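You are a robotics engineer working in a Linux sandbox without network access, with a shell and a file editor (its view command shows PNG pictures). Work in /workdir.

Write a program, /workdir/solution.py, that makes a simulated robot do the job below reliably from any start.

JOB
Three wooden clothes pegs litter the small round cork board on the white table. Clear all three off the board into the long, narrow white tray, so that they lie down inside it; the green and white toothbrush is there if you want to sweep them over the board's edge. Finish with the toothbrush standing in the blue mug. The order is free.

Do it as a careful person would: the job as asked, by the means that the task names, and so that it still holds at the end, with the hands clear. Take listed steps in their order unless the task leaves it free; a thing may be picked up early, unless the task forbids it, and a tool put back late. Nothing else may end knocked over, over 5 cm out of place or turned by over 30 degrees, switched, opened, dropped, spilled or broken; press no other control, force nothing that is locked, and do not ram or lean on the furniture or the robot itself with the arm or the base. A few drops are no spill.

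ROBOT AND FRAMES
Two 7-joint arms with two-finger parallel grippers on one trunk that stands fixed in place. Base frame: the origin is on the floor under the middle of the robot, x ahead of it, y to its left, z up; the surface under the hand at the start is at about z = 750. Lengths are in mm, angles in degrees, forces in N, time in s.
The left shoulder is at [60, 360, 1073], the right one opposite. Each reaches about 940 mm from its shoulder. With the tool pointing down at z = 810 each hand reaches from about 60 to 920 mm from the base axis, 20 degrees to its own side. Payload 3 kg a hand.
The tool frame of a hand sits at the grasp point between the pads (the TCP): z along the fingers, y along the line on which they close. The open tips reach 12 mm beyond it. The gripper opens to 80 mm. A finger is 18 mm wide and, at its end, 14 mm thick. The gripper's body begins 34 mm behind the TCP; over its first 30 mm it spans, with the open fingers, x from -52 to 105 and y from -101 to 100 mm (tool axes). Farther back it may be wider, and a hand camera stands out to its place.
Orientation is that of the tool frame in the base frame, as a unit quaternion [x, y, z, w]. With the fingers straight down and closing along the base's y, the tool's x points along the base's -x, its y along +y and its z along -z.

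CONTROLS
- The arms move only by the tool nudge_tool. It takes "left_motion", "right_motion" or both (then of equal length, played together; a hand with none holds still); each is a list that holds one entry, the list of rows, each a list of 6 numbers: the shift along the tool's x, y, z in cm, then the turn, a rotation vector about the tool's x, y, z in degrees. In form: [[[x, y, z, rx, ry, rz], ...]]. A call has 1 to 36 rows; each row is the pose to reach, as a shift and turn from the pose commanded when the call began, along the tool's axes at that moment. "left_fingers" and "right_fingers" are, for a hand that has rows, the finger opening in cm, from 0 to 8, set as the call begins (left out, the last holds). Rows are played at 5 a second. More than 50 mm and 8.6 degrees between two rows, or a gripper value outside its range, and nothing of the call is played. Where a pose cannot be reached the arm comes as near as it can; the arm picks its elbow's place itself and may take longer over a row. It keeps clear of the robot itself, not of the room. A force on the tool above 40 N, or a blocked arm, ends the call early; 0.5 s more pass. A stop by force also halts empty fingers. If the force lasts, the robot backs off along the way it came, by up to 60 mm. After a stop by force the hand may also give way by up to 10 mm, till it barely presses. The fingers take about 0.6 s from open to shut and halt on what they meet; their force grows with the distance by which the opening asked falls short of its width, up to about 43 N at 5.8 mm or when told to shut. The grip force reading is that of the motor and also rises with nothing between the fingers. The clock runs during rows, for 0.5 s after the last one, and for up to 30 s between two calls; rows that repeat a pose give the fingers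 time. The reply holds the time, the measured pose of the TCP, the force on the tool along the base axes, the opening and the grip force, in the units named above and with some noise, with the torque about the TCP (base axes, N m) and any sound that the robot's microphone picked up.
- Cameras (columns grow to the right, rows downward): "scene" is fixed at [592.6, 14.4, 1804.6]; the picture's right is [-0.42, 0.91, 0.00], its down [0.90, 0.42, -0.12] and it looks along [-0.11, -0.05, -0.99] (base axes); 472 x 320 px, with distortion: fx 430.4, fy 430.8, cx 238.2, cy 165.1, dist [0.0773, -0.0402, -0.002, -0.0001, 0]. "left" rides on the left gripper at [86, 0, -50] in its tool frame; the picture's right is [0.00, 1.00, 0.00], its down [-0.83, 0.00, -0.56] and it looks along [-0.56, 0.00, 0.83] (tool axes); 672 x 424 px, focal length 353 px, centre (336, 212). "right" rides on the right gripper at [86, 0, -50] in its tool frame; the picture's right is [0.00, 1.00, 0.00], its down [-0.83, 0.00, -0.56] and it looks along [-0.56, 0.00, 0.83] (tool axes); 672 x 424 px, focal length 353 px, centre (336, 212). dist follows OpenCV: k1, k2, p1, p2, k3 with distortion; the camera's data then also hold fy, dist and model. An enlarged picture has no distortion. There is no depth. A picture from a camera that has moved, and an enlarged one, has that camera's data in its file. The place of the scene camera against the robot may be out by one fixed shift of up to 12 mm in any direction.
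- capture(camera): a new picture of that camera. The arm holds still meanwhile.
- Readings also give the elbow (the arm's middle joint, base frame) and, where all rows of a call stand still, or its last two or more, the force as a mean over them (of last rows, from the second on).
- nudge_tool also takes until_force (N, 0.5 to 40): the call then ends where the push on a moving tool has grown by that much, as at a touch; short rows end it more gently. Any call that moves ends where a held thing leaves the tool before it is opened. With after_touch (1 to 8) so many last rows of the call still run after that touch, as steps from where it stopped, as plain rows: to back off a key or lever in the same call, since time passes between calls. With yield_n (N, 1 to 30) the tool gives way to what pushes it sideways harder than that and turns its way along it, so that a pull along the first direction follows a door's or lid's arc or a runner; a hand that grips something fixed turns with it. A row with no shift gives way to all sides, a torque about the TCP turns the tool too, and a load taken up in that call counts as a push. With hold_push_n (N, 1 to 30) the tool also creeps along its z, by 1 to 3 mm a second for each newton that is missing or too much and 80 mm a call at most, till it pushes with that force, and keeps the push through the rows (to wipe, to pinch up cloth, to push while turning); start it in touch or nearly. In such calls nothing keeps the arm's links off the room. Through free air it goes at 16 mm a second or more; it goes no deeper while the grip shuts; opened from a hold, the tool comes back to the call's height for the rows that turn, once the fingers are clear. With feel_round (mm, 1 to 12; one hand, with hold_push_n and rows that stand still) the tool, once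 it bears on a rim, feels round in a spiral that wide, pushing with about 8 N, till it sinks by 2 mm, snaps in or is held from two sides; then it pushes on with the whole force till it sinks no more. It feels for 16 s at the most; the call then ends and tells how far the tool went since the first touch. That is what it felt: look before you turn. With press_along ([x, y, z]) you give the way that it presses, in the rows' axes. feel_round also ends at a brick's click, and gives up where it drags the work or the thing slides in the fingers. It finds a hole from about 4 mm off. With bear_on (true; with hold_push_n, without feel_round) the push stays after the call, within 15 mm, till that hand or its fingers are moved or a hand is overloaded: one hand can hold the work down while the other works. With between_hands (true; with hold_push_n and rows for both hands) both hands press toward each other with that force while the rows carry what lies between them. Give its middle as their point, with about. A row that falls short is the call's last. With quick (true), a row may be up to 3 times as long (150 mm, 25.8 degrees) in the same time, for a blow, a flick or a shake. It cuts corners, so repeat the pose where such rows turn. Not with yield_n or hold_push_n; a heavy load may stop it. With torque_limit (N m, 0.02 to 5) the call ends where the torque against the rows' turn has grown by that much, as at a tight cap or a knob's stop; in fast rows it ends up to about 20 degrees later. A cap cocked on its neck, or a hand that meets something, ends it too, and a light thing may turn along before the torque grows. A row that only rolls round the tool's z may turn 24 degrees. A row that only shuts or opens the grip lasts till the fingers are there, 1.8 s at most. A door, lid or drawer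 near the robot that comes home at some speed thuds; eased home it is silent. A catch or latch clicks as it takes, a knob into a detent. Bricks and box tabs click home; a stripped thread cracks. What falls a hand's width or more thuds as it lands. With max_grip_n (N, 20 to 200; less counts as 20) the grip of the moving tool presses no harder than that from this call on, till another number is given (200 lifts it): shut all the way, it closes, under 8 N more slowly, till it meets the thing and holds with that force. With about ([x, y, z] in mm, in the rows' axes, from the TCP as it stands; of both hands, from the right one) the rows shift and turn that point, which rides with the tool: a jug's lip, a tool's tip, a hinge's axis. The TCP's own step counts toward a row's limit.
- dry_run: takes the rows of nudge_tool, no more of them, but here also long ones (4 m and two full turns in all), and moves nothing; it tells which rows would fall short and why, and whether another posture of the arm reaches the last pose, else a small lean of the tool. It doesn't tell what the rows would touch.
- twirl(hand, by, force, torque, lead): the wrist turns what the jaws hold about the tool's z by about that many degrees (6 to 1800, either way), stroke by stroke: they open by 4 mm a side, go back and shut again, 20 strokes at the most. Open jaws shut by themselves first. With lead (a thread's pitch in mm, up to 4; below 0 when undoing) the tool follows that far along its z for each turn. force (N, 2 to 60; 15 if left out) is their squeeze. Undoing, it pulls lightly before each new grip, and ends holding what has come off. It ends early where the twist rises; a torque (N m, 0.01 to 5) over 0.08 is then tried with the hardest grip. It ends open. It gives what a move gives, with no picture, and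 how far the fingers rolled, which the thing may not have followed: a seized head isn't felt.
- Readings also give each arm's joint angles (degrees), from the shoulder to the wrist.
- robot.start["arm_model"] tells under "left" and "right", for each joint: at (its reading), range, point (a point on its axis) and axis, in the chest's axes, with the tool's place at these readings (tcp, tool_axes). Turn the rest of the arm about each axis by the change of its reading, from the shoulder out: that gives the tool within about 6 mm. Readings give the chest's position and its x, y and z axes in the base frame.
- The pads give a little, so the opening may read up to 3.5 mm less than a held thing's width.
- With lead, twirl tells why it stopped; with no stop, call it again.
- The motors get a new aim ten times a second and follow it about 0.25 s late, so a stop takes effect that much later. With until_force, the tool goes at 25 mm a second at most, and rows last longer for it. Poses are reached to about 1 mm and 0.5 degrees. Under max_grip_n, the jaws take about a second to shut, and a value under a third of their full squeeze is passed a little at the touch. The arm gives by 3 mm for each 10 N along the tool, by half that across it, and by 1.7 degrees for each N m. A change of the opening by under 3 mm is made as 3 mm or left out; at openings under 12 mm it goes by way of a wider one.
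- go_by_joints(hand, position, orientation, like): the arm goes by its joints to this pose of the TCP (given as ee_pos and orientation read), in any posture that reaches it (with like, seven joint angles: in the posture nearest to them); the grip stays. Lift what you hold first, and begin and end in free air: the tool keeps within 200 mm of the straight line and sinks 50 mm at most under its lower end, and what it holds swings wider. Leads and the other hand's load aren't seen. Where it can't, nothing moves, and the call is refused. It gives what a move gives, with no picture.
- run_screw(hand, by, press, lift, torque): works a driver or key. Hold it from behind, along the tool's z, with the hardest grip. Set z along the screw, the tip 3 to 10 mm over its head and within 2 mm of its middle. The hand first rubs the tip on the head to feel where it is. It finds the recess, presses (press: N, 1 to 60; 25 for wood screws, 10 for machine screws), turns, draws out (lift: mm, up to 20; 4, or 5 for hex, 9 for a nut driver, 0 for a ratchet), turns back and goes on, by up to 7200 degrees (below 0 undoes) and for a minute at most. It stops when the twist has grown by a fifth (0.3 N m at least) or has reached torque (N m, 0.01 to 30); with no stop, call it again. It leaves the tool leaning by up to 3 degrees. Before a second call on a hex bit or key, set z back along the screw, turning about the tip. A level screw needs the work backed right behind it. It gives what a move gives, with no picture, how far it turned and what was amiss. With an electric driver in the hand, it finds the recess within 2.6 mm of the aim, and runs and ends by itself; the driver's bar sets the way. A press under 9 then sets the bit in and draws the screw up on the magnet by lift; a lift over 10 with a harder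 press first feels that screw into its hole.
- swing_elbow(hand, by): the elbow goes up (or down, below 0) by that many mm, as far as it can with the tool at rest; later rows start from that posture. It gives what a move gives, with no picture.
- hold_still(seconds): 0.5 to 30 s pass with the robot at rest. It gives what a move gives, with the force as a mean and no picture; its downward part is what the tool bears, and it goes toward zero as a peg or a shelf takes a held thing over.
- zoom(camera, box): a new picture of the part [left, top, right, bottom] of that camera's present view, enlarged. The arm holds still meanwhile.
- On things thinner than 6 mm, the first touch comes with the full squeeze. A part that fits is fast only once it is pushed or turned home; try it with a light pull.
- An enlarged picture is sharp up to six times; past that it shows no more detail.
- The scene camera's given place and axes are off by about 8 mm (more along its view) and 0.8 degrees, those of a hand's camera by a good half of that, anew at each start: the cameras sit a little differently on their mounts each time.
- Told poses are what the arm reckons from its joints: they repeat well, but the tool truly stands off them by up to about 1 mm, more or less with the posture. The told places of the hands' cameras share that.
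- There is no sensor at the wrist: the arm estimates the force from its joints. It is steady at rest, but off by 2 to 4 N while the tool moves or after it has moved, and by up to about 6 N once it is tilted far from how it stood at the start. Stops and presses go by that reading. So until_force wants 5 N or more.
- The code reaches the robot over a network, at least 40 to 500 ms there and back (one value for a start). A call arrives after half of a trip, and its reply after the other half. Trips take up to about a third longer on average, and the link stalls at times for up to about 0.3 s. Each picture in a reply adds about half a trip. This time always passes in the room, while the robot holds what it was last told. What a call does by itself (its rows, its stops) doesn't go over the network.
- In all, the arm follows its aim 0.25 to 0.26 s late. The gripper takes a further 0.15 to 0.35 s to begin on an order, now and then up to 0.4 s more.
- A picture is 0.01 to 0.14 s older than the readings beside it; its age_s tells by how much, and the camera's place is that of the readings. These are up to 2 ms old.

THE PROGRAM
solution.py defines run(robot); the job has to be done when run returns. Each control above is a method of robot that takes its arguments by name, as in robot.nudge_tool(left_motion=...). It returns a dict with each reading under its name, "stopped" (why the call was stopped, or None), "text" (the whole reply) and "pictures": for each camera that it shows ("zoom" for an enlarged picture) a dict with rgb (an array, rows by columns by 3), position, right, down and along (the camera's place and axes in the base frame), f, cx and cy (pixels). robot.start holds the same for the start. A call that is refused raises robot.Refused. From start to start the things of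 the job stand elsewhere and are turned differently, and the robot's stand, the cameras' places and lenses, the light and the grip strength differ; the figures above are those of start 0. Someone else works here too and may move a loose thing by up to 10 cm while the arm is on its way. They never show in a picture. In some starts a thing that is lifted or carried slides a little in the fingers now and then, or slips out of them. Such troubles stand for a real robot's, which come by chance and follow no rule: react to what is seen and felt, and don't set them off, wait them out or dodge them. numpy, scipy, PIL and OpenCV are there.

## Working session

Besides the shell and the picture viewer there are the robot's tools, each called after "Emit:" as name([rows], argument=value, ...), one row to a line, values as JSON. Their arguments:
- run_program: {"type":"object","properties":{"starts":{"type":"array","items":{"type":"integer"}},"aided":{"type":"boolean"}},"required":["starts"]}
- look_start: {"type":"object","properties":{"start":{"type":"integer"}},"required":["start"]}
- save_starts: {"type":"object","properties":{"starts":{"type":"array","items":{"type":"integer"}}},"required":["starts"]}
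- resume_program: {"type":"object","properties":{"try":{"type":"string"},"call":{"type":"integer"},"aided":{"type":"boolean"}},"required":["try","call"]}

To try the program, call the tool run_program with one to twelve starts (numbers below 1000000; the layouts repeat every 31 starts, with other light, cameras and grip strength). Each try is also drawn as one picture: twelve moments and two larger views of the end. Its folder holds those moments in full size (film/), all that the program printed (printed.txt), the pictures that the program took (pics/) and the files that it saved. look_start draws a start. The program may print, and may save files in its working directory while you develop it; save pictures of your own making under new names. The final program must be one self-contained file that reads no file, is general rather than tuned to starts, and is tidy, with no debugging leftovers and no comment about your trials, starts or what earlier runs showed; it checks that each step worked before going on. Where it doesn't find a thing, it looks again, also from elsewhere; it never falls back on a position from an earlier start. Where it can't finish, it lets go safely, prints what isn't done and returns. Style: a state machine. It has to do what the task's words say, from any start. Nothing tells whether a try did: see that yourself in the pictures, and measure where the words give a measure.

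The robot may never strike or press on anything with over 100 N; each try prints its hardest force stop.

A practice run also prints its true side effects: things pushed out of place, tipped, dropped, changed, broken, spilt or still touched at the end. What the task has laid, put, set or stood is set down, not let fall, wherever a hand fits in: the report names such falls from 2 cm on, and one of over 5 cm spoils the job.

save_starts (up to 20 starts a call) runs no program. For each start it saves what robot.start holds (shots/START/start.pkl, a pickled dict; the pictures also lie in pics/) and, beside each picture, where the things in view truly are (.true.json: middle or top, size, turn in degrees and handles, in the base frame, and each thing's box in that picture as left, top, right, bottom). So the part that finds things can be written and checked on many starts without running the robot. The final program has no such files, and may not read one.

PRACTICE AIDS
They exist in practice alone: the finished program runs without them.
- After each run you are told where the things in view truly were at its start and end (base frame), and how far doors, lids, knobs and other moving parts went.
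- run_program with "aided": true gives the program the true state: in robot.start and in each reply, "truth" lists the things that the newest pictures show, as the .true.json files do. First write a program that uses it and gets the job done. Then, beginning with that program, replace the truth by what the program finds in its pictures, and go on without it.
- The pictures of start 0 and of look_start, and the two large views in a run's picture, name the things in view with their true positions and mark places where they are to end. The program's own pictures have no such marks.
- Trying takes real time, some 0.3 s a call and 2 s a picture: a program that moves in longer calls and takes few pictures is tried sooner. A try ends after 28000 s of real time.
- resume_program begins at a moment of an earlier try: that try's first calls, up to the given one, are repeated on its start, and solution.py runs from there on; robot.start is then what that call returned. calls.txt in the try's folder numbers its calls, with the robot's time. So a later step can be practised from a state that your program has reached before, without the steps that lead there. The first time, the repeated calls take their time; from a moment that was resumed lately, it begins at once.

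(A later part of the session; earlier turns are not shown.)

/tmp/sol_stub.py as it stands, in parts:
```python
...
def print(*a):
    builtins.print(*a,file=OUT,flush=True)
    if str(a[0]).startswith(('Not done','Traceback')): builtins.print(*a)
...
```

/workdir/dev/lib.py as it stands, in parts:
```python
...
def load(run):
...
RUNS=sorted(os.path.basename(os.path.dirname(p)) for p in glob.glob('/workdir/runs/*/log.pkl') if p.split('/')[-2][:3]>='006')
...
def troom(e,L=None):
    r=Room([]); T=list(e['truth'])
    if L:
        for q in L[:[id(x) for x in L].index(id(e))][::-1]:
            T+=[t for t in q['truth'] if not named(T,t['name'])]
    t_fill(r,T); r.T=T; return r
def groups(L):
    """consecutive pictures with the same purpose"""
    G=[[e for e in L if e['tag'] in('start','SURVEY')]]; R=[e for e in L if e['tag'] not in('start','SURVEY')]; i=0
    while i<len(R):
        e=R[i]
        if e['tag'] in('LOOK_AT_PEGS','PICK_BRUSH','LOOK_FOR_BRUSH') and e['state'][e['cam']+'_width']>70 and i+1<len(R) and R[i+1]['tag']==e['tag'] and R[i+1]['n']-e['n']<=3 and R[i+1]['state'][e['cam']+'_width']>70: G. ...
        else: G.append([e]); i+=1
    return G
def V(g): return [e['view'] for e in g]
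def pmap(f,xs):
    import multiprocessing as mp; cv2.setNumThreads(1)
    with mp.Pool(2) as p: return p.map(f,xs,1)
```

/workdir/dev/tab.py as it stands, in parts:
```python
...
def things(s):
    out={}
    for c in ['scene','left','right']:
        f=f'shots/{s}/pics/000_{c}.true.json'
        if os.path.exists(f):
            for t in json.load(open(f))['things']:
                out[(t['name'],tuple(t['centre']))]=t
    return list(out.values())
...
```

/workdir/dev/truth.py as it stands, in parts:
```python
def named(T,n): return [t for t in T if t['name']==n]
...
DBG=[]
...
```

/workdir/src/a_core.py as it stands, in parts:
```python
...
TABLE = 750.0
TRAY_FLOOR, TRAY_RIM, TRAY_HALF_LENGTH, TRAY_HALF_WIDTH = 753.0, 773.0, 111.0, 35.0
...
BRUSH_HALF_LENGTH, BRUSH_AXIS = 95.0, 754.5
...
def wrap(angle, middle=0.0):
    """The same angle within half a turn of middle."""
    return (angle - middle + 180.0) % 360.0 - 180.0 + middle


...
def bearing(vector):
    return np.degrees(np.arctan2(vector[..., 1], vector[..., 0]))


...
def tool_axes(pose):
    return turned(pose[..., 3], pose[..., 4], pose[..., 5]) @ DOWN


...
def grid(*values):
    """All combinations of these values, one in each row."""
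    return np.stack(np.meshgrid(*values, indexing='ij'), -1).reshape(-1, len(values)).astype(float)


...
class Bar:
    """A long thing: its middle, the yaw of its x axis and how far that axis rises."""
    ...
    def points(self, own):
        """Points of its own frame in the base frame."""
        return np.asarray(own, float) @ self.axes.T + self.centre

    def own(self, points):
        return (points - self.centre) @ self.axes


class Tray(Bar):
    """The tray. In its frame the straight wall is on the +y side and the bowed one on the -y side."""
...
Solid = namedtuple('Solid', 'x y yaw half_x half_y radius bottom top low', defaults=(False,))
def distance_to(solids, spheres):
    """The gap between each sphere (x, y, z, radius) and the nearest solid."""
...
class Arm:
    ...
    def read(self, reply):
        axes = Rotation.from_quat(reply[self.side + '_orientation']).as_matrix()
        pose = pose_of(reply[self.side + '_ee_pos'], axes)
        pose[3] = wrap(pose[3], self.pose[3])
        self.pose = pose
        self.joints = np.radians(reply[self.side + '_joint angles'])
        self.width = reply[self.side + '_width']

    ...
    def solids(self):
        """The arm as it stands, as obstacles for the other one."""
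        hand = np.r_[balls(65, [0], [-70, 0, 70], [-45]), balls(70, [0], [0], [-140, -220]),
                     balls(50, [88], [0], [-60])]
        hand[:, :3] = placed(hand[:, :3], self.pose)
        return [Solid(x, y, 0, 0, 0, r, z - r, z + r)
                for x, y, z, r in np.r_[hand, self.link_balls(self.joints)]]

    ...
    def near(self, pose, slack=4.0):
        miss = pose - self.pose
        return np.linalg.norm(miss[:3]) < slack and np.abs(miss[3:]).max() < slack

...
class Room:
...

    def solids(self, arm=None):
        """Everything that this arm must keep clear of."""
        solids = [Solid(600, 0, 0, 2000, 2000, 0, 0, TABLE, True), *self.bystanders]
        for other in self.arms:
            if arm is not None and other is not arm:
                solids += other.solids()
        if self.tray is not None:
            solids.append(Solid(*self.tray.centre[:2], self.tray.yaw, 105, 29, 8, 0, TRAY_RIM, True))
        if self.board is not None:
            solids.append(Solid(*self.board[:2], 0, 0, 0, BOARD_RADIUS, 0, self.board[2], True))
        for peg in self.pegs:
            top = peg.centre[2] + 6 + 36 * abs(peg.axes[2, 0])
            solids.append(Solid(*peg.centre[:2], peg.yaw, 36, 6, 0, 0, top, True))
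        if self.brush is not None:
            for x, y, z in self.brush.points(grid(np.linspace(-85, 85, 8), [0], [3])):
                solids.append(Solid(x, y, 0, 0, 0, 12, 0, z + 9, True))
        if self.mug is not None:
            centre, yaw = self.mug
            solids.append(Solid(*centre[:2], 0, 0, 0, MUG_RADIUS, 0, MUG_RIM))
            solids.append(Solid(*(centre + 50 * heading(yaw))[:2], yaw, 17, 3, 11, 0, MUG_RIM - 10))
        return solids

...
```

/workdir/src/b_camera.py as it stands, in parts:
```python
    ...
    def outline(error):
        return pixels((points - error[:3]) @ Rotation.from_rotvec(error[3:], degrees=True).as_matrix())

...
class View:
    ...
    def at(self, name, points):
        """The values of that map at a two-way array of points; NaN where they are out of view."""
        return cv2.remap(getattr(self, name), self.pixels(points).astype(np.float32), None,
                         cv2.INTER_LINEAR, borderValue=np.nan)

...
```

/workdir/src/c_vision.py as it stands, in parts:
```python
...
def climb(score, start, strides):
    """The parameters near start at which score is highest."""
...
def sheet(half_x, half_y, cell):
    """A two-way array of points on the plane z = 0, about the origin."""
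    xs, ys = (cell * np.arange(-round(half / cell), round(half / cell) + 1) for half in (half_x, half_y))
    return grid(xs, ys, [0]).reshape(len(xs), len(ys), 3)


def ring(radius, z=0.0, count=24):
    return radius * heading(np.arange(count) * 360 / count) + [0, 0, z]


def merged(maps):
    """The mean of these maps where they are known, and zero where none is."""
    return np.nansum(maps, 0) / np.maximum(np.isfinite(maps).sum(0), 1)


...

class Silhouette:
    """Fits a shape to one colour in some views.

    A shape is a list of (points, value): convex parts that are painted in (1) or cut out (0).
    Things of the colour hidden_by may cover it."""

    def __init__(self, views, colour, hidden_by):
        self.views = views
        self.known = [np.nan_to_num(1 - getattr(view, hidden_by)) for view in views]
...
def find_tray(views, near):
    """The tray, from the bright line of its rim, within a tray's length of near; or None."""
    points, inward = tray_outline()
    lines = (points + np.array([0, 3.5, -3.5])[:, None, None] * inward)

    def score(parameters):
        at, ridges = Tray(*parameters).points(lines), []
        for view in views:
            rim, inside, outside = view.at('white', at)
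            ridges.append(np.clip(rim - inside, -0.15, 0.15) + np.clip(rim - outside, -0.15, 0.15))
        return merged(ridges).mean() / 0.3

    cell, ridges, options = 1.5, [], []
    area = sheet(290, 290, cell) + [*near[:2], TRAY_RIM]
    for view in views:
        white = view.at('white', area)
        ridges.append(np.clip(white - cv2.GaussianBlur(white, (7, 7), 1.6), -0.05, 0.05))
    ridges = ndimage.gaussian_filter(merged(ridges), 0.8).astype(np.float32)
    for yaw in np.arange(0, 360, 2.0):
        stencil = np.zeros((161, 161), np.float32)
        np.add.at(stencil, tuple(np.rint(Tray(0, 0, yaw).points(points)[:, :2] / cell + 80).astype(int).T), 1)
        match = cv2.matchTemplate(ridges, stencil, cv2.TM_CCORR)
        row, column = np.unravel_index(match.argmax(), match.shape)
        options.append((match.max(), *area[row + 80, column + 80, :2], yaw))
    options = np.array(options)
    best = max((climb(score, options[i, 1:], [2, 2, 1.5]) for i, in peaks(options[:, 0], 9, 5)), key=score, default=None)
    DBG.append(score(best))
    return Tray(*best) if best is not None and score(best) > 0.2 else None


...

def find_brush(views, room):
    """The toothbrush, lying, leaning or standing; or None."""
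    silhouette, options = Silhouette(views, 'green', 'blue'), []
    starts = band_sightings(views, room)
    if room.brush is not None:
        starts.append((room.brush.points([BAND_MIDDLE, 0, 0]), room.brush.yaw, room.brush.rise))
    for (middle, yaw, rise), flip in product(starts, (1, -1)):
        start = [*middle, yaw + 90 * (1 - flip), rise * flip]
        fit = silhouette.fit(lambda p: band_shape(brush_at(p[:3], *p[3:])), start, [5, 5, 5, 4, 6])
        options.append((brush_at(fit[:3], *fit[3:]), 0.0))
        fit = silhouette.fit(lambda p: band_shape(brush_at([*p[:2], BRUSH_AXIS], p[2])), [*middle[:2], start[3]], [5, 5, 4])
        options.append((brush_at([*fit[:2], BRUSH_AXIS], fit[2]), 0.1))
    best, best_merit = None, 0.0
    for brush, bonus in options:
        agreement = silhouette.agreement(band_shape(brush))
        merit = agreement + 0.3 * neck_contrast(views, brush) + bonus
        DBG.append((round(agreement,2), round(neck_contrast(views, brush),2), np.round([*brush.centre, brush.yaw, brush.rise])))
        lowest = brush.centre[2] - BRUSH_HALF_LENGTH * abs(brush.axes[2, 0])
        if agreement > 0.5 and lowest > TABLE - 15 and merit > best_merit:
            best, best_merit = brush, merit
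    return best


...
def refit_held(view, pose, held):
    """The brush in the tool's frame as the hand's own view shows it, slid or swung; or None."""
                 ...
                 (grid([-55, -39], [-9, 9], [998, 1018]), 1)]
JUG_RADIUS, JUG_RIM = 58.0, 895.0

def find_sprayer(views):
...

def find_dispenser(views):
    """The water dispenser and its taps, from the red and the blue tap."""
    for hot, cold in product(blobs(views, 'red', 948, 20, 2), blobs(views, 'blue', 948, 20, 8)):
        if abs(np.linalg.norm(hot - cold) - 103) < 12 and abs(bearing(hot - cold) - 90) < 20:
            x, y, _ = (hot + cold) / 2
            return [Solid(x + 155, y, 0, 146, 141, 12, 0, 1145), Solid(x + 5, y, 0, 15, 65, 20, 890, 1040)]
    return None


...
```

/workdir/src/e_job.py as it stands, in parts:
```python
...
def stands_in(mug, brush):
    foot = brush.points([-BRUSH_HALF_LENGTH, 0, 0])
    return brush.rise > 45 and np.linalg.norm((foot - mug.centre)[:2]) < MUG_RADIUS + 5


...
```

View /workdir/view/m.png

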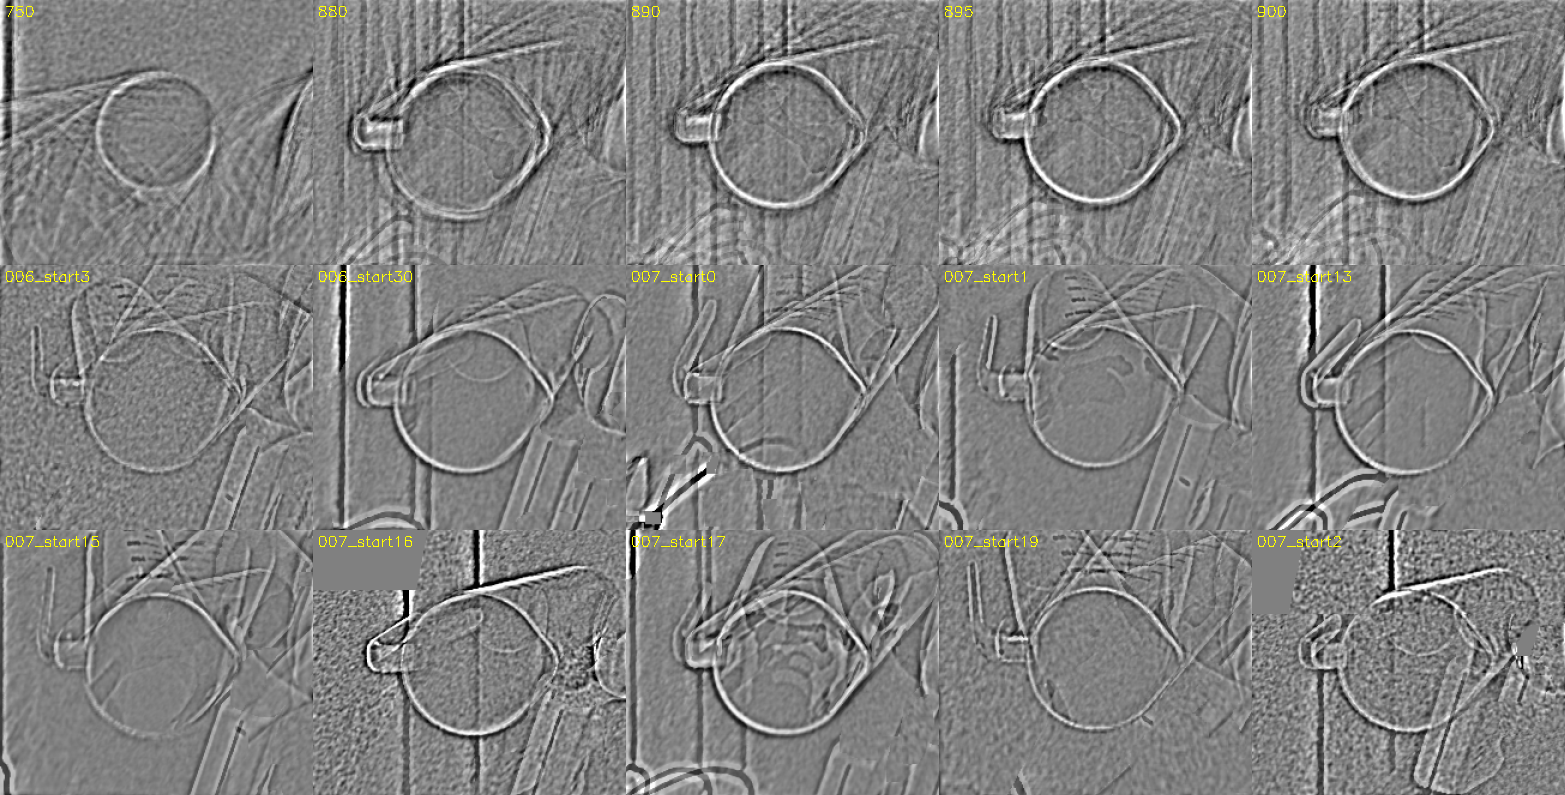

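```bash
cd /workdir && python - <<'E'
s=open('src/c_vision.py').read()
s=s.replace('''class Silhouette:''','''class BrightLines:
    """A map of the thin bright lines on one level, such as the rims of white and clear things."""
    CELL = 1.5

    def __init__(self, views, middle, half_x, half_y):
        self.points = sheet(half_x, half_y, self.CELL) + middle
        whites = (view.at('white', self.points) for view in views)
        lines = merged([np.clip(white - cv2.GaussianBlur(white, (7, 7), 1.6), -0.05, 0.05) for white in whites])
        self.lines = ndimage.gaussian_filter(lines, 0.8).astype(np.float32)

    def match(self, outline):
        """The mean brightness along this outline where it is highest, and the x and y of its origin there."""
        cells = np.rint(outline[:, :2] / self.CELL).astype(int)
        reach = np.abs(cells).max()
        stencil = np.zeros((2 * reach + 1,) * 2, np.float32)
        np.add.at(stencil, tuple(cells.T + reach), 1 / len(cells))
        scores = cv2.matchTemplate(self.lines, stencil, cv2.TM_CCORR)
        row, column = np.unravel_index(scores.argmax(), scores.shape)
        return scores.max(), *self.points[row + reach, column + reach, :2]


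class Silhouette:''')
i=s.index("    cell, ridges, options = 1.5"); j=s.index("    best = max((climb(score, options")
s=s[:i]+'''    bright = BrightLines(views, [*near[:2], TRAY_RIM], 290, 290)
    options = np.array([(*bright.match(Tray(0, 0, yaw).points(points)), yaw) for yaw in np.arange(0, 360, 2.0)])
'''+s[j:]
s=s.replace("JUG_RADIUS, JUG_RIM = 58.0, 895.0","JUG_RADIUS, JUG_RIM = 58.0, 894.0")
s=s.replace('''def find_dispenser''','''def find_jug(views):
    brightness, x, y = BrightLines(views, [600, 0, JUG_RIM], 350, 720).match(ring(JUG_RADIUS, count=180))
    DBG.append(brightness)
    return [Solid(x, y, 0, 0, 0, JUG_RADIUS + 16, 0, JUG_RIM + 9)] if brightness > 0.002 else None


def find_dispenser''')
s=s.replace("""        lowest = brush.centre[2] - BRUSH_HALF_LENGTH * abs(brush.axes[2, 0])
        if agreement > 0.5 and lowest > TABLE - 15 and merit > best_merit:
""","""        if agreement > 0.5 and merit > best_merit and could_rest(room, brush):
""")
s=s.replace('''def find_brush(''','''def could_rest(room, brush):
    """Whether the brush lies on the table, or else has something to lean on."""
    axis = brush.points(grid(np.linspace(-BRUSH_HALF_LENGTH, BRUSH_HALF_LENGTH, 20), [0], [0]))
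    if brush.rise == 0:
        return True
    supports = [solid for solid in room.solids(brush=False) if solid.top > TABLE]
    return axis[:, 2].min() > TABLE - 15 and distance_to(supports, np.c_[axis, np.full(20, 12)]).min() < 0


def find_brush(''')
open('src/c_vision.py','w').write(s)
s=open('src/a_core.py').read()
s=s.replace("def solids(self, arm=None):\n        \"\"\"Everything","def solids(self, arm=None, brush=True):\n        \"\"\"Everything").replace("        if self.brush is not None:\n","        if brush and self.brush is not None:\n")
open('src/a_core.py','w').write(s)
E
cd dev; cat > t_br.py <<'E'
from lib import *
import warnings; warnings.simplefilter('ignore')
def tb(T):
    t=named(T,'old toothbrush')
    if not t: return None
    t=t[0]; c=np.array(t['centre'],float); h=np.array(t['handles'][0],float)
    if c[2]<762: return Bar([*c[:2],BRUSH_AXIS],t['yaw'] if abs(wrap(bearing(c-h)-t['yaw']))<10 else bearing(c-h))
    d=c-h; return Bar(c,bearing(d),np.degrees(np.arctan2(d[2],np.hypot(*d[:2]))))
def f(run):
    L=load(run); G=groups(L); v=V(G[0]); r=troom(G[0][-1],L); b=named(r.T,'spray bottle')[0]['centre']; DBG.clear()
    j=find_jug(v); out=f"{run} jug {j and np.round([j[0].x-b[0],j[0].y-b[1]])} {DBG[-1]:.4f} (left views only {find_jug(v[1:5:3]) and ''}{DBG[-1]:.4f})"; by=find_sprayer(v); E=[]
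    for g in G:
        tag=g[0]['tag']; r=troom(g[-1],L); r.bystanders+=by; r.brush=None; T=tb(g[-1]['truth']) or tb(r.T)
        if tag in('start','PICK_BRUSH','LOOK_FOR_BRUSH') and len(g)>1:
            br=find_brush(V(g),r); e=br and np.round([*T.own(br.centre),wrap(br.yaw-T.yaw),br.rise-T.rise],1)
            if br and T.rise==0 and tag!='start' and np.abs(e).max()<3: E.append(e)
            elif not(br and tag=='start' and np.abs(e).max()<6): out+=f"\n    {tag} {g[0]['n']} {e} rise {T.rise:.0f} {br and stands_in(r.mug,br)}"
        elif tag in('PICK_BRUSH','STAND_BRUSH') and g[0]['state'][g[0]['cam']+'_width']<9:
            e=g[0]; held=Bar([16.2,0,21.3],0,28) if abs(e['pose'][4]-18)>2 else Bar([20,0,17],0,18); held=Bar(held.centre,180,-held.rise)
            h=refit_held(e['view'],e['pose'],held); o=lambda p:(np.array(p)-e['pose'][:3])@tool_axes(e['pose']); t=named(e['truth'],'old toothbrush')
            out+=f"\n    held {h and np.round([*held.own(h.centre)[[0,2]],h.rise-held.rise],1)} handle err {h and t and np.round(h.own(o(t[0]['handles'][0]))+[38,0,0],1)}"
    return out+f"\n    lying {len(E)} worst {np.abs(E).max(0) if E else ''}"
print('\n'.join(pmap(f,sys.argv[1:] or RUNS)))
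E
python t_br.py
```

```text
006_start3 jug [182. 410.] 0.0089 (left views only 0.0108)
    held [ -3.4 -11.4   3.1] handle err [ 4.2 -1.1 13.9]
    held [ -2.6 -10.1   1.7] handle err [ 2.7 -0.7 12.2]
    held [1.5 3.1 7.3] handle err [-1.9  0.   3. ]
    held [1.  4.2 8.3] handle err [-1.3  0.7  1.8]
    held [-2.3 -9.2  1.5] handle err [ 3.  -0.4 10.5]
    held [1.6 3.7 7.9] handle err [-1.7 -0.4  2. ]
    held [2.  2.6 8.5] handle err [-2.3  0.3  3.8]
    held [2.  2.7 7.1] handle err [-1.7  0.2  3. ]
    held [ -3.1 -10.8   4.1] handle err [ 3.7 -0.6 14.2]
    held [1.9 3.7 8.5] handle err [-1.  -0.1  2.5]
    held [1.1 4.1 7.4] handle err [-1.4  0.5  1.9]
    held [-0.3 -2.1 -2.7] handle err [-0.3 -0.   1.1]
    held [2.1 4.4 7.9] handle err [-1.9 -0.4  1.8]
    held [-0.2 -4.9 -6.3] handle err [ 0.7 -0.6  1.4]
    held [1.6 3.6 5.3] handle err [-1.6  1.3  0.7]
    held [1.5 3.1 5.6] handle err [-1.2  0.8  1.2]
    held [1.5 4.3 8.2] handle err [-2.2 -0.   2.3]
    held [0.5 0.2 0.2] handle err [-1.   0.5  1. ]
    held [ -2.8 -10.1   4.2] handle err [ 3.8 -0.7 12.9]
    held [ -2.9 -10.2   1.5] handle err [ 3.4 -1.4 12.1]
    held [1.3 1.6 3.5] handle err [-1.   1.2  1.8]
    held [-0.1 -2.5 -3.1] handle err [0.1 0.6 1.1]
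    lying 24 worst [2.4 1.5 0.  0.6 0. ]
006_start30 jug [200. 449.] 0.0114 (left views only 0.0125)
    held [-0.   4.   6.9] handle err [-0.4  0.4  1.5]
    held [-0.4 -3.6 -3.2] handle err [0.7 1.  1.7]
    held [-0.1  0.3  1.7] handle err [-0.6  0.9  1.4]
    held [ 0.2  0.5 -2.9] handle err [-0.6  0.4 -3. ]
    LOOK_FOR_BRUSH 98 [  1.6  -2.5   4.7 -16.2  13.3] rise 61 True
    lying 1 worst [0.2 0.5 0.  0.3 0. ]
007_start0 jug [   6. -142.] 0.0119 (left views only 0.0121)
    held [-0.2 -2.2 -3.5] handle err [0.  0.8 1.3]
    held [-0.3  4.4  3.2] handle err [ 0.2  0.7 -1.2]
    held [-0.4  1.   0.3] handle err [0.2 0.2 0.5]
    held [0.8 4.5 6.7] handle err [-0.9  0.9 -0.8]
    LOOK_FOR_BRUSH 128 [-2.8  1.6  0.7  9.2  1. ] rise 61 True
    lying 4 worst [2.  1.1 0.  0.6 0. ]
007_start1 jug [ 165. -334.] 0.0091 (left views only 0.0103)
    lying 4 worst [1.2 0.4 0.  0.6 0. ]
007_start13 jug [   9. -142.] 0.0110 (left views only 0.0097)
    held [0.1 0.8 1.8] handle err [0.2 0.1 0.2]
    held [0.  0.9 2. ] handle err [-0.7 -0.1  1.8]
    held [-2.9  4.2  5.2] handle err [-0.2 -0.7 -0.5]
    held [-1.6  1.9 -7.9] handle err [ 0.3 -0.3 -7.6]
    LOOK_FOR_BRUSH 95 [-17.2  11.9  20.3 125.2  -4.5] rise 61 True
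    lying 1 worst [0.8 0.4 0.  0.1 0. ]
007_start15 jug [ 151. -296.] 0.0078 (left views only 0.0122)
    held [ 1.9  3.8 10. ] handle err [-1.2 -1.2  3.7]
    held [1.3 3.6 9.8] handle err [-1.2 -0.6  3.8]
    held [1.1 3.9 9. ] handle err [-0.6 -1.1  2.5]
    held [2.5 6.4 3.9] handle err [-2.3  0.2 -3.1]
    lying 3 worst [2.  1.1 0.  0.3 0. ]
007_start16 jug [   6. -137.] 0.0123 (left views only 0.0085)
    held [-1.6  0.8  1.2] handle err [ 0.2 -0.4  0.3]
    held [-1.2  4.8  6.3] handle err [-1.2 -0.5  0.6]
    held [-1.   4.8  7. ] handle err [-1.4 -0.8 -0.2]
    held [ 0.9  8.2 -7.6] handle err [ -1.3  -1.3 -13.3]
    LOOK_FOR_BRUSH 117 None rise 62 None
    lying 2 worst [2.  1.6 0.  0.5 0. ]
007_start17 jug [   6. -138.] 0.0168 (left views only 0.0090)
    start 0 [ -70.3   -0.2    0.  -177.1    0. ] rise 0 False
    held [-1.6  5.4 -4.4] handle err [-1.4 -0.9 -6.8]
    held [-5.9 -8.3 12. ] handle err [ 1.9 -0.6  4.4]
    held [ -5.8 -10.2   7. ] handle err [ 1.6 -0.3  2.3]
    held None handle err None
    LOOK_FOR_BRUSH 104 [  3.   -3.5   7.7 -30.2  14.7] rise 60 True
    lying 0 worst 
007_start19 jug [   2. -138.] 0.0086 (left views only 0.0099)
    held [-3.  -7.8  0.9] handle err [3.9 1.2 9.3]
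    held [ -3.7 -10.    4.7] handle err [ 5.7  0.3 13.5]
    held [ -5.  -11.2   6. ] handle err [ 6.8  1.6 15.5]
    held [  1.5   7.3 -19.9] handle err [  4.2   0.3 -19.8]
    lying 4 worst [1.  0.7 0.  1.  0. ]
007_start2 jug [   4. -139.] 0.0118 (left views only 0.0095)
    held [ 0.9  1.4 -9.5] handle err [ 0.2  0.3 -6.9]
    held [-0.2 -1.4  4.8] handle err [-0.6  0.7 -5.7]
    held [-0.1 -1.7  5.8] handle err [-1.   0.4 -4.3]
    held None handle err None
    lying 1 worst [0.5 1.  0.  0.3 0. ]
007_start28 jug [   4. -141.] 0.0138 (left views only 0.0095)
    held [-2.5 -7.   5.4] handle err [ 2.9 -0.2 10.7]
    held [-1.  -1.3  3.5] handle err [1.2 0.9 4. ]
    held [-0.2  1.9  7.2] handle err [0.1 0.  3.4]
    held [0.3 2.9 7.7] handle err [-0.1  0.5  2.5]
    LOOK_FOR_BRUSH 114 [ 6.9  9.1 13.1 86.8 14.3] rise 60 True
    lying 3 worst [0.7 0.9 0.  0.6 0. ]
007_start4 jug [   2. -141.] 0.0116 (left views only 0.0102)
    held [-3.9 -3.2  5.7] handle err [3.  2.1 7.5]
    held [-3.2  2.4  9.2] handle err [1.1 2.2 4.1]
    held [ -8.9 -21.7 -19.5] handle err [ 1.2  2.1 10.5]
    held [ -2.    0.7 -22.9] handle err [  3.6   1.8 -15.6]
    LOOK_FOR_BRUSH 107 [-5.4  2.5  0.3 14.8  4.2] rise 60 True
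    lying 2 worst [1.3 0.2 0.  0.1 0. ]
007_start5 jug [   4. -140.] 0.0102 (left views only 0.0109)
    start 0 [ -70.     0.8    0.  -179.9    0. ] rise 0 False
    held [1.4 3.7 7.6] handle err [-0.9 -0.2  2. ]
    held [0.4 2.5 7.3] handle err [ 0.3 -0.4  2.3]
    held [-0.7  4.3  3.5] handle err [0.9 0.6 0.6]
    held [  4.5  15.7 -19.4] handle err [  2.5   1.2 -27.5]
    lying 1 worst [2.  0.6 0.  0.3 0. ]
007_start6 jug [   4. -140.] 0.0102 (left views only 0.0119)
    held [0.9 3.  6.9] handle err [-1.1 -0.3  1.7]
    held [0.4 3.4 8.5] handle err [-0.5  0.5  2.5]
    held [0.6 3.2 8. ] handle err [-0.6  0.6  2.4]
    held [1.1 4.2 3.9] handle err [-1.1  0.6 -2.5]
    LOOK_FOR_BRUSH 166 [-6.9  2.3 -0.5 16.9  3.3] rise 62 True
    lying 7 worst [2.2 1.8 0.  0.6 0. ]
```

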